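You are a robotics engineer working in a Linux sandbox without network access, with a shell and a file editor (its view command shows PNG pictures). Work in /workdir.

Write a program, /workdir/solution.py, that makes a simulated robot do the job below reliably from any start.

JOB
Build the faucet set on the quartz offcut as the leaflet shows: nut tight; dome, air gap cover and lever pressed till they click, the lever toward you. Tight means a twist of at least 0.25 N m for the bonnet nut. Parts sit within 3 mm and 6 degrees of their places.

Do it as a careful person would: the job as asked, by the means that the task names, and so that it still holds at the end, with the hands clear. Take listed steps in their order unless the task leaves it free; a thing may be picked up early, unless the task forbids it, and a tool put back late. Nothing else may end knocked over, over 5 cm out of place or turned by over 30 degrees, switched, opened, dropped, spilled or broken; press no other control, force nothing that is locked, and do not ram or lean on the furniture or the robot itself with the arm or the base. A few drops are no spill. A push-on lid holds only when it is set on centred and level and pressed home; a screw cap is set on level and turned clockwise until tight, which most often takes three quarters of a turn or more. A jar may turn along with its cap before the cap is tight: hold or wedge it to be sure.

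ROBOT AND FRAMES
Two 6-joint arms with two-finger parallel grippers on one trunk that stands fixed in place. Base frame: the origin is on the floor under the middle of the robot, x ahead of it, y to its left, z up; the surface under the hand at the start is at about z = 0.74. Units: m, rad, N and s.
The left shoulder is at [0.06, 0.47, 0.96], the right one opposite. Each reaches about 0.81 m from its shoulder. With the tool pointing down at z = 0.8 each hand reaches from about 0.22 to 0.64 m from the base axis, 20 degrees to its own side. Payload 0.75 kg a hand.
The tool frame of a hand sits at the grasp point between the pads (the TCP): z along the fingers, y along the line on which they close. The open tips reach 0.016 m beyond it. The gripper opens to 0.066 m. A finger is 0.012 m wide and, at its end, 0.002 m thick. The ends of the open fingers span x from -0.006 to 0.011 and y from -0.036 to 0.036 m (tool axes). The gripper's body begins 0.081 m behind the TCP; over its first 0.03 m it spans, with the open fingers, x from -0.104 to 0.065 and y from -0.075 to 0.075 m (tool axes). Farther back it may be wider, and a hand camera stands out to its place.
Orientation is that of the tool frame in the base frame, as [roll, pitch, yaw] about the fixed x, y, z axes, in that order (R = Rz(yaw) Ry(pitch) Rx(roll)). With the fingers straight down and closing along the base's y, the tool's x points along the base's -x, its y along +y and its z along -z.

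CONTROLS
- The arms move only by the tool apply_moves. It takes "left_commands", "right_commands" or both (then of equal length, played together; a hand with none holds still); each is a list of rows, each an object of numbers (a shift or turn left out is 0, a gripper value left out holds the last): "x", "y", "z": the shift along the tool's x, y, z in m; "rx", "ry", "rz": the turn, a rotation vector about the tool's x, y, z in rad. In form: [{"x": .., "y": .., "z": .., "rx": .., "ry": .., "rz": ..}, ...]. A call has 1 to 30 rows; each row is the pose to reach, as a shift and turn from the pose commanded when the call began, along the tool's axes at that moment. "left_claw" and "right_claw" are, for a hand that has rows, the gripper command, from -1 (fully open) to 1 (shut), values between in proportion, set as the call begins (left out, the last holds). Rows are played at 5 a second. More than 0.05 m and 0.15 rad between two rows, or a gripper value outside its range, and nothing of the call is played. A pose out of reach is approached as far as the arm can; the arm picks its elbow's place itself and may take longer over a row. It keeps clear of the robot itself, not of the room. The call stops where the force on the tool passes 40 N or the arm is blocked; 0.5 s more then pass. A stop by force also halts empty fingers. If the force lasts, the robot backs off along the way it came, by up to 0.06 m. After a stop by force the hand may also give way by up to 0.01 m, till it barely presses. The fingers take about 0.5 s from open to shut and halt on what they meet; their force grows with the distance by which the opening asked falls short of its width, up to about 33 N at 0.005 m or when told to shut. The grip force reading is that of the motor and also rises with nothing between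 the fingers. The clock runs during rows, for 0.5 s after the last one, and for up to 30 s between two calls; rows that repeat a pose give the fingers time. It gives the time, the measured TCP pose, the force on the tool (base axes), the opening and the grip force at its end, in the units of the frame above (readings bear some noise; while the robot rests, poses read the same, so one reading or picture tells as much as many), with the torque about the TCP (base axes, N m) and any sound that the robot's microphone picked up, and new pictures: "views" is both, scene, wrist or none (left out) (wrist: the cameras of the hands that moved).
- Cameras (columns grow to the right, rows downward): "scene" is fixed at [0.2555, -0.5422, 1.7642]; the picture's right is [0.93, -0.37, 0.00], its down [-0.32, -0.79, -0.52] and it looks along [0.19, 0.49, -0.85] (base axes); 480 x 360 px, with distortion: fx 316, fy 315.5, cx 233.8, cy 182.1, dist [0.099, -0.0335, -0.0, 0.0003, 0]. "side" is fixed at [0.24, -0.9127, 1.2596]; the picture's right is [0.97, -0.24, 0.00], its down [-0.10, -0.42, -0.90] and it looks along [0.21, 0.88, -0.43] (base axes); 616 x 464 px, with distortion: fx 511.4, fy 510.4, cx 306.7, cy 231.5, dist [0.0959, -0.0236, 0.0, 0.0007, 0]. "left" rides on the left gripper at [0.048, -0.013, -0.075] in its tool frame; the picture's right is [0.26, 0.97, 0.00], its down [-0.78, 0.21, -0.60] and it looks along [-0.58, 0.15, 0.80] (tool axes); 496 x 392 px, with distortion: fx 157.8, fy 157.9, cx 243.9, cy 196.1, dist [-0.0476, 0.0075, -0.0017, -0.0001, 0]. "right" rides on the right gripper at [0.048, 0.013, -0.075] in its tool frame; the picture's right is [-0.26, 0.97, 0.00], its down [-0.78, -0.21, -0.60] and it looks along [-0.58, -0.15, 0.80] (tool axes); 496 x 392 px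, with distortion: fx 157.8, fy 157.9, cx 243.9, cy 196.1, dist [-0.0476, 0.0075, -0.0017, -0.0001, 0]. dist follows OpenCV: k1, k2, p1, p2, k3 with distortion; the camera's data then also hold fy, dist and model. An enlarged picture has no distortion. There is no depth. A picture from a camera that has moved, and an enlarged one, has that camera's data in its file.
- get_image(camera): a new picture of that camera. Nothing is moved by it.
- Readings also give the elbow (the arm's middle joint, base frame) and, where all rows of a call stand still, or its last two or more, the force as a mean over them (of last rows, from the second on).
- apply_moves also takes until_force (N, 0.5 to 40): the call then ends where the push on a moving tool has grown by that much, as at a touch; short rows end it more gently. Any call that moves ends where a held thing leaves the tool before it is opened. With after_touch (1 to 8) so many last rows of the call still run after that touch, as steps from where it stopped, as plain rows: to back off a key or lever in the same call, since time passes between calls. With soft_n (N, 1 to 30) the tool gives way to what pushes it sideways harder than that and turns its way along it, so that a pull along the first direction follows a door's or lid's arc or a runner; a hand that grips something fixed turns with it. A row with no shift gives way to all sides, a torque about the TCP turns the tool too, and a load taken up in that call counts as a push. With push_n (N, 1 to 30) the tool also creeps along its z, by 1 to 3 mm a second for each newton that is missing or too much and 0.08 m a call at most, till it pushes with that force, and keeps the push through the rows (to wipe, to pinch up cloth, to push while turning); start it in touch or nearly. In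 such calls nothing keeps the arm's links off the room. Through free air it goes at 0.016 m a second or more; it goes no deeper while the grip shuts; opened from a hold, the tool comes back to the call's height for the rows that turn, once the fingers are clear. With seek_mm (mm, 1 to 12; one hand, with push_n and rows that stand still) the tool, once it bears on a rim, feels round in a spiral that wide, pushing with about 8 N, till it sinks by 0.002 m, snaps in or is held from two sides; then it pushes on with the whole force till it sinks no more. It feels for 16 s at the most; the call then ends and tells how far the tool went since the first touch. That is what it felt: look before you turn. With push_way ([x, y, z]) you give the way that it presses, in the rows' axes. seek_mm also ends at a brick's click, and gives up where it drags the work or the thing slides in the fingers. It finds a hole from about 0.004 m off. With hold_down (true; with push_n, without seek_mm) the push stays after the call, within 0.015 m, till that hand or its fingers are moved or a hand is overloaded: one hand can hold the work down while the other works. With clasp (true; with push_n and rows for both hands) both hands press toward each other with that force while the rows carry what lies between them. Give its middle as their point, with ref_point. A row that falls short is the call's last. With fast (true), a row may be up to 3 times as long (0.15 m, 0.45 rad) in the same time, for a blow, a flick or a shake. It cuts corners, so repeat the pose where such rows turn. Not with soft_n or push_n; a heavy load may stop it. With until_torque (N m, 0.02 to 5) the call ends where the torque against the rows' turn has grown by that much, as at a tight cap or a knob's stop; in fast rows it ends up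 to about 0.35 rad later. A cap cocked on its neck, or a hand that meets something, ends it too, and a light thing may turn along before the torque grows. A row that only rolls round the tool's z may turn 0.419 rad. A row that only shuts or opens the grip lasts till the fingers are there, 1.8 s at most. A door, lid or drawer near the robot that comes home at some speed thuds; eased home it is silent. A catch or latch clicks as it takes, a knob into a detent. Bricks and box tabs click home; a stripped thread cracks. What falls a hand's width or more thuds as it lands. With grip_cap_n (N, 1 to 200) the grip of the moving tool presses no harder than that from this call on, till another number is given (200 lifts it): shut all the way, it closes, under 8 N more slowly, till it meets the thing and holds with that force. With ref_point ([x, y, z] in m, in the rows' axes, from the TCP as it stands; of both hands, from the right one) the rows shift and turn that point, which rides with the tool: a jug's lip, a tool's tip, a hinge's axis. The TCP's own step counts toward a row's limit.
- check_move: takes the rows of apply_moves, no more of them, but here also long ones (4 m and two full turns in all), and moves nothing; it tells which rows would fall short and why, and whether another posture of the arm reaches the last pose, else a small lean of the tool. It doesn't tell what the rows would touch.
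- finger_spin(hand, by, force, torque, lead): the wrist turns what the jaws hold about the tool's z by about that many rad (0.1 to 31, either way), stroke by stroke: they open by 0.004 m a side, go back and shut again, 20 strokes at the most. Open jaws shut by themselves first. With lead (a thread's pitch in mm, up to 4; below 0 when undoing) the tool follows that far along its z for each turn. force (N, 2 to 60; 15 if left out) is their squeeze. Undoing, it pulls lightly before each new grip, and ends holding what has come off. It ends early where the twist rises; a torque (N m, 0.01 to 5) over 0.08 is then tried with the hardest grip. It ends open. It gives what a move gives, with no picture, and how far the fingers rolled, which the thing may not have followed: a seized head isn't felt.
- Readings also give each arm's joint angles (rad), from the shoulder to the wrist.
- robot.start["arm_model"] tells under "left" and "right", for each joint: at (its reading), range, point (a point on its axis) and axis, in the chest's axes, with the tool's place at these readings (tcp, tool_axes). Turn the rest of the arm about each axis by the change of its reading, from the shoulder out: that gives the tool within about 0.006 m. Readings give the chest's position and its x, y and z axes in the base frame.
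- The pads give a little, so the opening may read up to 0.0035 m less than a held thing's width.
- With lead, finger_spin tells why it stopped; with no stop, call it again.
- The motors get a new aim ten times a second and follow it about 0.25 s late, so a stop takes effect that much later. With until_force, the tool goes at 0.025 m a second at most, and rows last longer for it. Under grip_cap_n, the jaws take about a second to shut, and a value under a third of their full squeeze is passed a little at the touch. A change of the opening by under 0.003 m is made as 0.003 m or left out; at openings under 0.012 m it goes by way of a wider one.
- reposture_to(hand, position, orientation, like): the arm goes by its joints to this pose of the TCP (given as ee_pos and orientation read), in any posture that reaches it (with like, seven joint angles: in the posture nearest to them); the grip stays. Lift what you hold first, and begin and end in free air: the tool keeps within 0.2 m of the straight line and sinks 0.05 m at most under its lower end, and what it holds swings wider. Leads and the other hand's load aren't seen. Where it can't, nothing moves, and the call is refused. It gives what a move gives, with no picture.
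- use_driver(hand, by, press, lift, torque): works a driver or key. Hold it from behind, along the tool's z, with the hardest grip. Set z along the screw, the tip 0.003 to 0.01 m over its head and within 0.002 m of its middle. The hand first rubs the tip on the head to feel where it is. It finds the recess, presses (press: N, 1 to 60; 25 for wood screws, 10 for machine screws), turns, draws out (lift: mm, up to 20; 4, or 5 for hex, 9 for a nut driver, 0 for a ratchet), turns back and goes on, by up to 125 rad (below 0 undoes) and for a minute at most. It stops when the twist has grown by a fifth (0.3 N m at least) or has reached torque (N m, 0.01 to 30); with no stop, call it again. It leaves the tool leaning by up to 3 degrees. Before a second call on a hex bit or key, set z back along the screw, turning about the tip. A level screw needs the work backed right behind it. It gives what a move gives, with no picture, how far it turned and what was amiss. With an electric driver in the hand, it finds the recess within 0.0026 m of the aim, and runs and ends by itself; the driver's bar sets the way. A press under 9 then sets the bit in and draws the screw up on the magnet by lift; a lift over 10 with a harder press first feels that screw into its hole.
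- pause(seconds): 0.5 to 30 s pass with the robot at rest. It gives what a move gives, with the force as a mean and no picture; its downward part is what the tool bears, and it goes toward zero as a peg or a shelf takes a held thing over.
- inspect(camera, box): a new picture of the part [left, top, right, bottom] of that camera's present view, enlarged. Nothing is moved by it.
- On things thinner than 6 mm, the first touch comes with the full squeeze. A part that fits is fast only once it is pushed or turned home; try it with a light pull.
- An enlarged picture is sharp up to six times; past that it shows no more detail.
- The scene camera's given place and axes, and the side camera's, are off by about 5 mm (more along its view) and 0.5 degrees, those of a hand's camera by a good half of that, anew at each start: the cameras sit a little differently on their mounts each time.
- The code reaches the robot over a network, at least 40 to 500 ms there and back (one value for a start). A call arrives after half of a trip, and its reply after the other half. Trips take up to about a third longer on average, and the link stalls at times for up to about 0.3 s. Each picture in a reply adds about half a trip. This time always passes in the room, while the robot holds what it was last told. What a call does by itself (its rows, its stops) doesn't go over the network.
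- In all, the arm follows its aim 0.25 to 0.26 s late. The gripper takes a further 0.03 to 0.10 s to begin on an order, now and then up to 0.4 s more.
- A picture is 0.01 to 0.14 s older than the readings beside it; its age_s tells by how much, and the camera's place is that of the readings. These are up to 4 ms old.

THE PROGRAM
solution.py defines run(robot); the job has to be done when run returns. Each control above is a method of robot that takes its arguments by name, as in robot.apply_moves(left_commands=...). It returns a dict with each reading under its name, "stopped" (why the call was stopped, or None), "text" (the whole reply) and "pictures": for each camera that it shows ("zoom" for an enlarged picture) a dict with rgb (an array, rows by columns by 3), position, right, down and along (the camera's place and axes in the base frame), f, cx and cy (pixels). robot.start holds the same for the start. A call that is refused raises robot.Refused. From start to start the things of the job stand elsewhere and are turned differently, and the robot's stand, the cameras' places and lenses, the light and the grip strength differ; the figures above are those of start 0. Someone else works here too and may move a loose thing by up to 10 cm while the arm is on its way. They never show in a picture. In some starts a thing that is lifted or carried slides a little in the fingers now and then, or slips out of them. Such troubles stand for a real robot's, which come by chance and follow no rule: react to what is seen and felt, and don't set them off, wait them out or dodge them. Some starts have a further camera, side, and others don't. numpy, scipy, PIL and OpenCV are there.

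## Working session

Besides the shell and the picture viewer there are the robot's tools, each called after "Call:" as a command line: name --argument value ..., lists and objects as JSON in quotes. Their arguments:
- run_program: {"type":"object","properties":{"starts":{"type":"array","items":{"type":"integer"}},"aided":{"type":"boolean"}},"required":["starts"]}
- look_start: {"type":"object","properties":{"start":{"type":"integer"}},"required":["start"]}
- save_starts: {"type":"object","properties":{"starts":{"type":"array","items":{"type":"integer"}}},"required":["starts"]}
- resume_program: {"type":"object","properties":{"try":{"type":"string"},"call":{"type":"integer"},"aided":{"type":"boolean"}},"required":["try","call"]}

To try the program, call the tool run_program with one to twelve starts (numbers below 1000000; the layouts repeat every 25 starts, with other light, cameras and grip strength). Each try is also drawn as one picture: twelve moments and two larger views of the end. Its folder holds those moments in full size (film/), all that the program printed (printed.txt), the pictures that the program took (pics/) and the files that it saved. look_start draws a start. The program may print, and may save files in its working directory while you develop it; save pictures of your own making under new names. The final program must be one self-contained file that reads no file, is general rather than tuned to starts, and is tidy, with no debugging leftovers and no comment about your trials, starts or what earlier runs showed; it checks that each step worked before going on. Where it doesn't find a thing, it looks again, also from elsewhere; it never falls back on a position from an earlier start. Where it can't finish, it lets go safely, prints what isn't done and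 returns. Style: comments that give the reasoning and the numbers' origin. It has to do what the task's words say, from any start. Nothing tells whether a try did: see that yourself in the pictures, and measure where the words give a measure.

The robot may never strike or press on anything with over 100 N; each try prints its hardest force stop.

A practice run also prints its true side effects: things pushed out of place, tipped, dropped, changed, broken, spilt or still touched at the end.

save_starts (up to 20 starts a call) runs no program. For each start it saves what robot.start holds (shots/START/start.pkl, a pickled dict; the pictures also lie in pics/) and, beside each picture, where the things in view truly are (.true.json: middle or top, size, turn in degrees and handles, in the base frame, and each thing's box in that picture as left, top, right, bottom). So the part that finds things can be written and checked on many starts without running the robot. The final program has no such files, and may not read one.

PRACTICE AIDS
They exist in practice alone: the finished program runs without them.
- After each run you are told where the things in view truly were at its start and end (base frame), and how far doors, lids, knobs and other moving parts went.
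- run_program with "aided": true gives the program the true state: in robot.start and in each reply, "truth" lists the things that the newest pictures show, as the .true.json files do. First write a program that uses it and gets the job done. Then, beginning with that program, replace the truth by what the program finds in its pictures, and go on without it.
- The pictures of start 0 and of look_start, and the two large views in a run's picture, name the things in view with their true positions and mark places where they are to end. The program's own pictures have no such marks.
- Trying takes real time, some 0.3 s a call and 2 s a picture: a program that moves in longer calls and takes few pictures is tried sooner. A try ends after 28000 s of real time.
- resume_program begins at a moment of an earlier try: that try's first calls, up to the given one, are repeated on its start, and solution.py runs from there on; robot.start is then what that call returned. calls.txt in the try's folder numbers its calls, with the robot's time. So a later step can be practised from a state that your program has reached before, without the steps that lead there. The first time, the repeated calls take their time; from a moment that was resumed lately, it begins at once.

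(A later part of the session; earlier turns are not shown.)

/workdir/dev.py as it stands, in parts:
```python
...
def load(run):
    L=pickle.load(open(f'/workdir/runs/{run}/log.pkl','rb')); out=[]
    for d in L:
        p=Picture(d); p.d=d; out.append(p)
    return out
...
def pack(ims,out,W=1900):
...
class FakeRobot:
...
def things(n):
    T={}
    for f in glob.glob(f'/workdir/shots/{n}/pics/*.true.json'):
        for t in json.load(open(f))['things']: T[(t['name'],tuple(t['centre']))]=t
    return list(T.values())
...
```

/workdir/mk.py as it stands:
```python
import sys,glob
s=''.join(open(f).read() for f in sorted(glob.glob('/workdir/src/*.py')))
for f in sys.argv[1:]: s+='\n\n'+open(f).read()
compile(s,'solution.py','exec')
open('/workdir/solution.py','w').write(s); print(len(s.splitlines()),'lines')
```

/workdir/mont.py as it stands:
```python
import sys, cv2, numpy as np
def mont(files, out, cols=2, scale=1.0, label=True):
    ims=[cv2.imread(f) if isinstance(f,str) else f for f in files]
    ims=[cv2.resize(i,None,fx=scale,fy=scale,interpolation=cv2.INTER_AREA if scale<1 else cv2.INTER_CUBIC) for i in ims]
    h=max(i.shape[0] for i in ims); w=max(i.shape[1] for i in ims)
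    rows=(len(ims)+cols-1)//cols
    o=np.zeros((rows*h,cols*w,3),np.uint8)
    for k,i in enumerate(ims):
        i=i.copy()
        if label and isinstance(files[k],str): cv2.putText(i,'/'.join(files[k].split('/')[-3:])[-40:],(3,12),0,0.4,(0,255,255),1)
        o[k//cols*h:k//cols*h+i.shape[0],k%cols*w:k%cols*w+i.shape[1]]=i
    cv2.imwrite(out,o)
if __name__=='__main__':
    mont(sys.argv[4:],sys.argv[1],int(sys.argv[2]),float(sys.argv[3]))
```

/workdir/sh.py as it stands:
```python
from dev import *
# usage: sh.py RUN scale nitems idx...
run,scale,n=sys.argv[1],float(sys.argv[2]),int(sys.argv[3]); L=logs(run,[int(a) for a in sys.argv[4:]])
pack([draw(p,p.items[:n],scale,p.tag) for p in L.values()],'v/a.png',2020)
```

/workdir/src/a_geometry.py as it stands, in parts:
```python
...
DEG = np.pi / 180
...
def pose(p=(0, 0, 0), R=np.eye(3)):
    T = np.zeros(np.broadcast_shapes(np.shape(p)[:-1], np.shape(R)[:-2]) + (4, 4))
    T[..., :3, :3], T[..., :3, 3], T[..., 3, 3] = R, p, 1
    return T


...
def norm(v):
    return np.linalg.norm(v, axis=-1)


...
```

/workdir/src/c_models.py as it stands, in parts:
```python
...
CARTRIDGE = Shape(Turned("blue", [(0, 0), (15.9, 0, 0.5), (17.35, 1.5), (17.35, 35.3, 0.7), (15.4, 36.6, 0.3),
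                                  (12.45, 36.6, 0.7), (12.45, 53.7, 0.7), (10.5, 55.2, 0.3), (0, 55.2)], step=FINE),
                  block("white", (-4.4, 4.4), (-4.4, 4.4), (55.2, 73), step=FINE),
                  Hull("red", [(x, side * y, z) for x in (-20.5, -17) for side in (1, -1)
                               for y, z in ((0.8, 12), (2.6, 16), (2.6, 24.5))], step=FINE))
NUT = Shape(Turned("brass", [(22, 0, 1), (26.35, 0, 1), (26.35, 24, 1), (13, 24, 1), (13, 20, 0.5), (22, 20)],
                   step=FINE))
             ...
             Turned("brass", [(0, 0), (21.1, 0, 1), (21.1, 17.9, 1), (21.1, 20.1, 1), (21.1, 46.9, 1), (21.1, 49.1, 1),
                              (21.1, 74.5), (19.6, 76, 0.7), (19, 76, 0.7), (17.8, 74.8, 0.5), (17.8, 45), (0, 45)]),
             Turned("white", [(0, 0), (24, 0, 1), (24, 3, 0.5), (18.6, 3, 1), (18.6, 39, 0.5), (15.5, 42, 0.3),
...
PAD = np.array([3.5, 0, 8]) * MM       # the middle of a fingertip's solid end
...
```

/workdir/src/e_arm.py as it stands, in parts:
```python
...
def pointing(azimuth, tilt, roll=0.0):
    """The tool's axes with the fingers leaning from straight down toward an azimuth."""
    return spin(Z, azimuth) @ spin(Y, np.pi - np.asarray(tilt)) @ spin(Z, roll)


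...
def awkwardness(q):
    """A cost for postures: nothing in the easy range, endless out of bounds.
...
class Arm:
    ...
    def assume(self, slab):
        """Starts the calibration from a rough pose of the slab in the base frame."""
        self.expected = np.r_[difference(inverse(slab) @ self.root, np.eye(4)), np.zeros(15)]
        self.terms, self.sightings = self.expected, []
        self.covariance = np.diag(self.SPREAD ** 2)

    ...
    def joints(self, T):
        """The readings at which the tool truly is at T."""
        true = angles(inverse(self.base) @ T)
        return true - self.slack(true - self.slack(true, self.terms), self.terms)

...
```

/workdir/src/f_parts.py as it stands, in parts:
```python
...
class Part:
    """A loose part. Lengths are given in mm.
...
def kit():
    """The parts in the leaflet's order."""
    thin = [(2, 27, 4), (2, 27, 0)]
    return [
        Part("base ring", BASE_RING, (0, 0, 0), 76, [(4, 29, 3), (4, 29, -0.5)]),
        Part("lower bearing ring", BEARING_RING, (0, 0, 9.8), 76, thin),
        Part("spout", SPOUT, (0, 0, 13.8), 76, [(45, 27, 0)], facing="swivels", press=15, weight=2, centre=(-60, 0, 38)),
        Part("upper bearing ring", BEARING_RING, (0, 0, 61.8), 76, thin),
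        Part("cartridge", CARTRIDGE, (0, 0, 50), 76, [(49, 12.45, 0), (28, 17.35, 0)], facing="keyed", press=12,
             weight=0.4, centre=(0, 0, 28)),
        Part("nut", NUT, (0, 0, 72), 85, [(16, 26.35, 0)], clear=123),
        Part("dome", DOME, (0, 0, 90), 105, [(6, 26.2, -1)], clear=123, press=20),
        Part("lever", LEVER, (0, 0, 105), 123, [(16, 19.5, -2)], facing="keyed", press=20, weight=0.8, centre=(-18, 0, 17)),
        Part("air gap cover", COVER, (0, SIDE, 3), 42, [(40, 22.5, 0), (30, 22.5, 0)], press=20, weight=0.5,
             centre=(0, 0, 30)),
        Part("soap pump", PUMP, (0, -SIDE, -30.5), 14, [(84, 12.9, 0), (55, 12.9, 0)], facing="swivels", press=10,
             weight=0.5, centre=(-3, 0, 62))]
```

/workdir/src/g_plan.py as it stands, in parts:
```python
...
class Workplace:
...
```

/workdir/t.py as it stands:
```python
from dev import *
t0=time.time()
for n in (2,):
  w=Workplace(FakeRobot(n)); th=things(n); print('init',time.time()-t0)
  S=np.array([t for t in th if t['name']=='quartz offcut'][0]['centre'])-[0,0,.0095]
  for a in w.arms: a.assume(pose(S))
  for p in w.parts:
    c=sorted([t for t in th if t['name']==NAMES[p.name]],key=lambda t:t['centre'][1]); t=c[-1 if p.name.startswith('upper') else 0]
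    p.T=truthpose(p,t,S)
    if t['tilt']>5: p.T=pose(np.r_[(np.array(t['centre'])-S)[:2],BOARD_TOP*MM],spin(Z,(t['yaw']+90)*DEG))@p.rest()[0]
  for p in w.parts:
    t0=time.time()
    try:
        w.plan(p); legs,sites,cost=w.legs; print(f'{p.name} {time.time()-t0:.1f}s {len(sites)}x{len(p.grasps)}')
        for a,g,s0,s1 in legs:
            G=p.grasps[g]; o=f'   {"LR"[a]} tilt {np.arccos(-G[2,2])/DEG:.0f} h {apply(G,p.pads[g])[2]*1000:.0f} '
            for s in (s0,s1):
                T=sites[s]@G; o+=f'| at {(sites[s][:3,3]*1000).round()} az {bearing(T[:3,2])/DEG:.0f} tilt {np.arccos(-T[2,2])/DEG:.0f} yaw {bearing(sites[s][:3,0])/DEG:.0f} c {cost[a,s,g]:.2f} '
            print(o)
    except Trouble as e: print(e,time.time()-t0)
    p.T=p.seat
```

View /workdir/v/a.png

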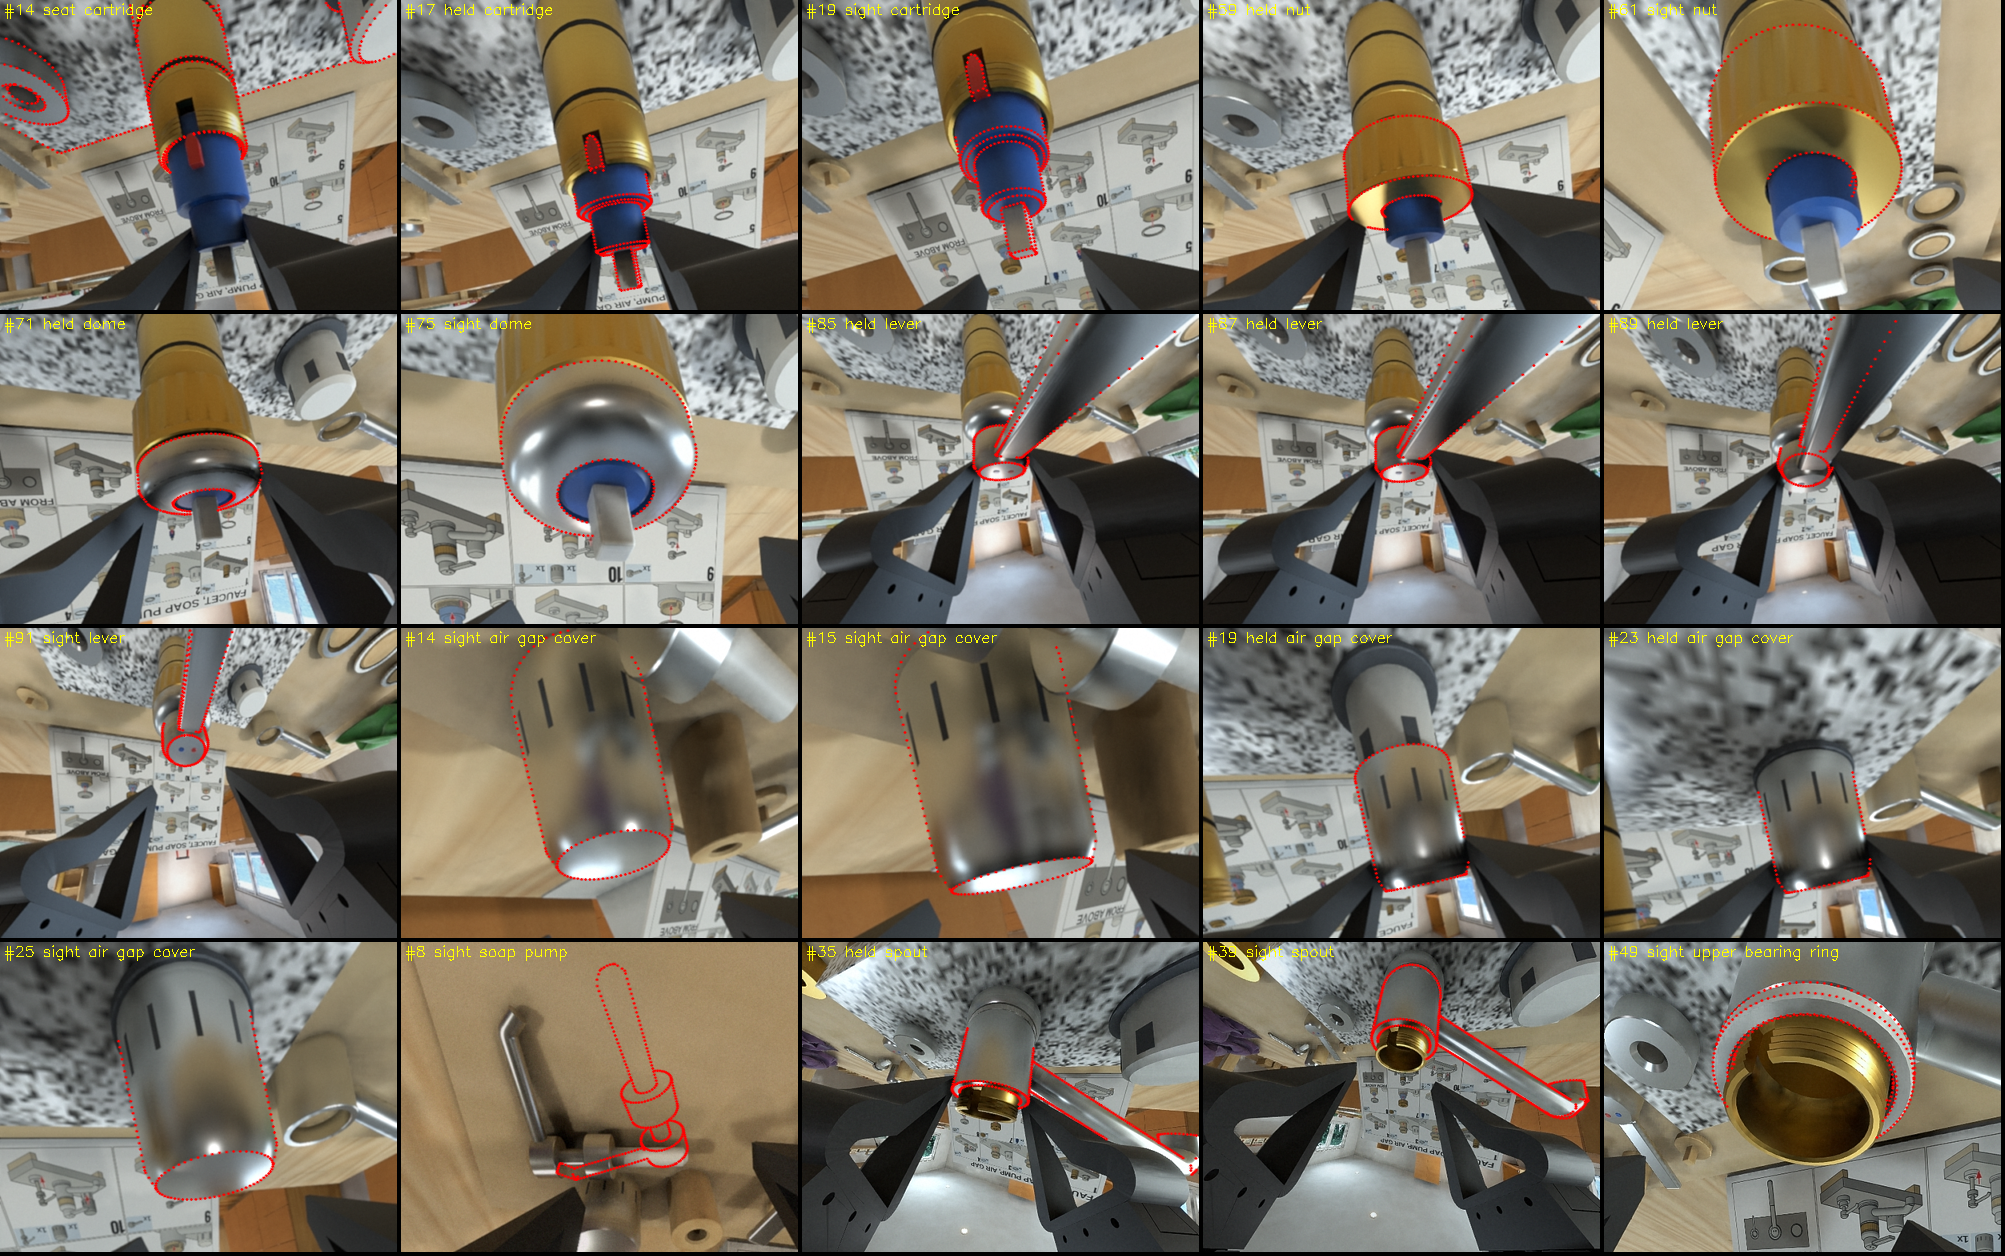

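```bash
cd /workdir
python3 - <<'E'
from dev import *
for n in range(20):
    s=FakeRobot(n).start; p=s['pictures']['scene']; print(n,np.array(p['position']),np.array(p['along']),round(p['f']),p['rgb'].shape[:2],'side' in s['pictures'] and np.array(s['pictures']['side']['position']))
for n in (27,52,77):
    s=pickle.load(open(f'runs/013_start{n}/cp_cal.pkl','rb'))['start']; p=s['pictures']['scene']; print(n,np.array(p['position']),np.array(p['along']),round(p['f']),p['rgb'].shape[:2],'side' in s['pictures'], s['chest position'])
pack([cv2.cvtColor(FakeRobot(n).start['pictures']['scene']['rgb'],cv2.COLOR_RGB2BGR) for n in (1,3,4,5,6,7,8,9)],'v/a.png',2020)
E
```

```text
0 [ 0.256 -0.542  1.764] [ 0.194  0.487 -0.851] 316 (360, 480) [ 0.24  -0.913  1.26 ]
1 [ 0.289 -0.718  1.659] [ 0.216  0.573 -0.791] 335 (360, 480) [-0.094 -1.159  1.457]
2 [ 0.175 -0.809  1.42 ] [ 0.329  0.717 -0.614] 348 (360, 480) [0.06  0.731 1.316]
3 [0.093 1.056 1.596] [ 0.3   -0.77  -0.564] 479 (360, 480) [ 0.265 -1.009  1.103]
4 [ 0.263 -0.823  1.429] [ 0.149  0.769 -0.621] 351 (360, 480) [0.22  0.802 1.32 ]
5 [-0.516 -0.945  2.052] [ 0.552  0.523 -0.649] 479 (360, 480) [0.034 0.828 1.21 ]
6 [ 0.259 -0.526  1.738] [ 0.204  0.509 -0.836] 354 (360, 480) [0.198 0.869 1.308]
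7 [0.243 0.399 1.69 ] [ 0.291 -0.426 -0.856] 393 (360, 480) [ 0.266 -0.93   1.237]
8 [ 0.192 -0.867  1.48 ] [ 0.246  0.747 -0.618] 365 (360, 480) [-0.282  1.025  1.361]
9 [-0.029  0.607  1.979] [ 0.343 -0.48  -0.807] 479 (360, 480) [ 0.167 -1.033  1.151]
10 [ 1.111 -0.335  1.595] [-0.619  0.297 -0.727] 404 (360, 480) [0.013 0.789 1.231]
11 [ 1.199 -0.311  1.551] [-0.697  0.179 -0.695] 378 (360, 480) [ 0.065 -1.409  1.196]
12 [ 0.209 -0.516  1.753] [ 0.21   0.485 -0.849] 328 (360, 480) [-0.123 -1.079  1.487]
13 [0.813 0.637 1.486] [-0.361 -0.617 -0.699] 380 (360, 480) [0.268 0.849 1.12 ]
14 [-0.229  0.867  2.251] [ 0.4   -0.466 -0.789] 479 (360, 480) [ 0.092 -0.84   1.336]
15 [ 0.883 -0.394  1.759] [-0.36   0.334 -0.871] 368 (360, 480) [-0.058 -0.844  1.192]
16 [ 0.053 -0.858  1.546] [ 0.451  0.597 -0.663] 384 (360, 480) [0.091 1.069 1.34 ]
17 [ 0.231 -0.838  1.492] [ 0.183  0.754 -0.631] 371 (360, 480) [0.048 1.192 1.415]
18 [-0.127  0.512  1.974] [ 0.454 -0.353 -0.818] 479 (360, 480) [ 0.277 -0.857  1.296]
19 [-0.433 -1.069  1.909] [ 0.51   0.613 -0.603] 479 (360, 480) [ 0.154 -0.846  1.148]
27 [0.192 0.723 1.432] [ 0.301 -0.721 -0.624] 382 (360, 480) True [0.0001, -0.0, 0.9601]
52 [0.214 0.721 1.467] [ 0.259 -0.709 -0.656] 383 (360, 480) True [0.0001, -0.0, 0.96]
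77 [ 0.201 -0.704  1.572] [ 0.267  0.614 -0.743] 320 (360, 480) True [-0.0, 0.0002, 0.9599]
```

View /workdir/v/a.png

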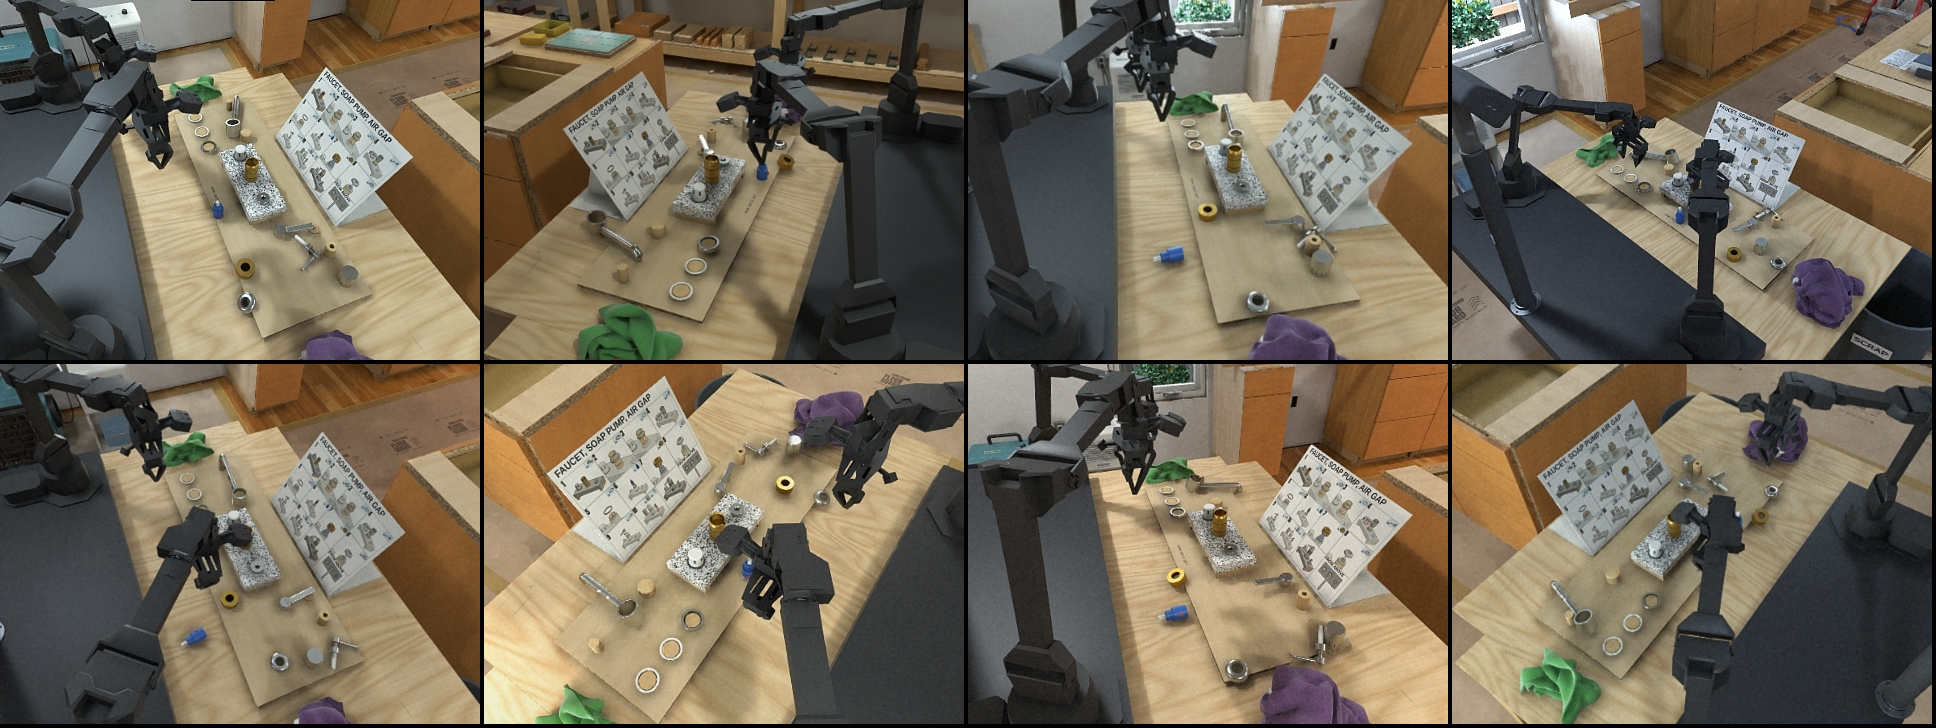

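```bash
cd /workdir; python3 - <<'E'
s=open('src/f_parts.py').read()
s=s.replace('Part("cartridge", CARTRIDGE, (0, 0, 50)','Part("cartridge", CARTRIDGE, (0, 0, 51)').replace('Part("nut", NUT, (0, 0, 72), 85','Part("nut", NUT, (0, 0, 74), 86')
s=s.replace("clear=123","clear=124").replace('(0, 0, 105), 123','(0, 0, 105), 124').replace('(0, 0, 90), 105','(0, 0, 90.5), 106')
open('src/f_parts.py','w').write(s)
s=open('src/c_models.py').read()
s=s.replace("(17.8, 45), (0, 45)","(17.8, 51), (0, 51)")
open('src/c_models.py','w').write(s)
E
cat > t2.py <<'E'
from dev import *
for n in (2,1,6,9):
  w=Workplace(FakeRobot(n)); th=things(n)
  S=np.array([t for t in th if t['name']=='quartz offcut'][0]['centre'])-[0,0,.0095]
  for a in w.arms: a.assume(pose(S))
  for p in w.parts[:5]: p.T=p.seat
  cloud=w.cloud(); cloud=cloud[(norm(cloud[:,:2])>0.03)]
  for a in w.arms:
    o=f'{n} {a.side} '
    for tilt in (30,37,44,51,58,65):
        az=np.arange(-180,180,3)*DEG; R=pointing(az,tilt*DEG); T=pose(.085*Z-R@PAD,R); q=a.joints(T); aw=awkwardness(q); ok=aw<0.9
        room=np.array([w.room(a,t,cloud) if k else 0 for t,k in zip(T,ok)]); ok2=room>.005
        if ok.any(): o+=f'| {tilt}: {az[ok].min()/DEG:.0f}..{az[ok].max()/DEG:.0f} '+(f'({az[ok2].min()/DEG:.0f}..{az[ok2].max()/DEG:.0f} n{ok2.sum()*3})' if ok2.any() else '')
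    print(o)
print(q[ok][[0,-1]])
E
python3 t2.py
```

```text
2 left | 30: -60..-30 (-60..-30 n33)| 37: -81..-12 (-81..-12 n72)| 44: -90..-3 (-90..-3 n90)| 51: -93..3 (-93..3 n99)| 58: -96..6 (-96..-27 n48)| 65: -99..6 (-99..-30 n48)
2 right | 30: 6..81 (6..81 n78)| 37: -3..93 (-3..93 n99)| 44: -9..99 (-9..99 n111)| 51: -12..102 (-12..102 n102)| 58: -15..102 (-15..102 n63)| 65: -15..102 (-15..102 n57)
1 left 
1 right | 30: -21..90 (-21..90 n114)| 37: -27..96 (-27..96 n126)| 44: -30..99 (-30..99 n132)| 51: -30..99 (-30..99 n114)| 58: -33..102 (-33..102 n84)| 65: -30..102 (-30..102 n78)
6 left | 30: -90..6 (-90..6 n99)| 37: -99..12 (-99..12 n114)| 44: -102..15 (-102..15 n120)| 51: -105..18 (-105..18 n108)| 58: -105..18 (-105..18 n69)| 65: -105..21 (-105..21 n66)
6 right | 37: 24..72 (24..72 n51)| 44: 12..84 (12..84 n75)| 51: 6..90 (6..90 n87)| 58: 3..93 (27..93 n48)| 65: 0..96 (30..96 n45)
9 left | 58: -66..-36 (-66..-36 n33)| 65: -72..-30 (-72..-30 n24)
9 right | 30: -42..117 (-42..117 n162)| 37: -42..117 (-42..117 n162)| 44: -42..117 (-42..117 n162)| 51: -42..117 (-42..117 n138)| 58: -42..117 (-42..117 n105)| 65: -42..114 (-42..114 n99)
[[ 0.974  1.047  0.776 -1.115  1.585  1.856]
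 [ 0.328  1.     0.87   1.128  1.525 -1.879]]
```

```bash
cd /workdir; ls; wc -l src/*.py x/*.py dev.py mk.py sh.py t.py
```

```text
base.py
cal.pkl
dev.py
lst.py
mk.py
mont.py
old
pics
runs
sh.py
shots
show.py
solution.py
src
st_poses.pkl
start0
t.py
t2.py
v
x
   90 src/a_geometry.py
  181 src/b_shapes.py
   88 src/c_models.py
  154 src/d_vision.py
  272 src/e_arm.py
   92 src/f_parts.py
  200 src/g_plan.py
  136 src/h_hands.py
   66 x/dbg.py
   29 x/e5.py
   62 x/e6.py
    7 x/r6.py
  130 dev.py
    5 mk.py
    4 sh.py
   21 t.py
 1537 total
```

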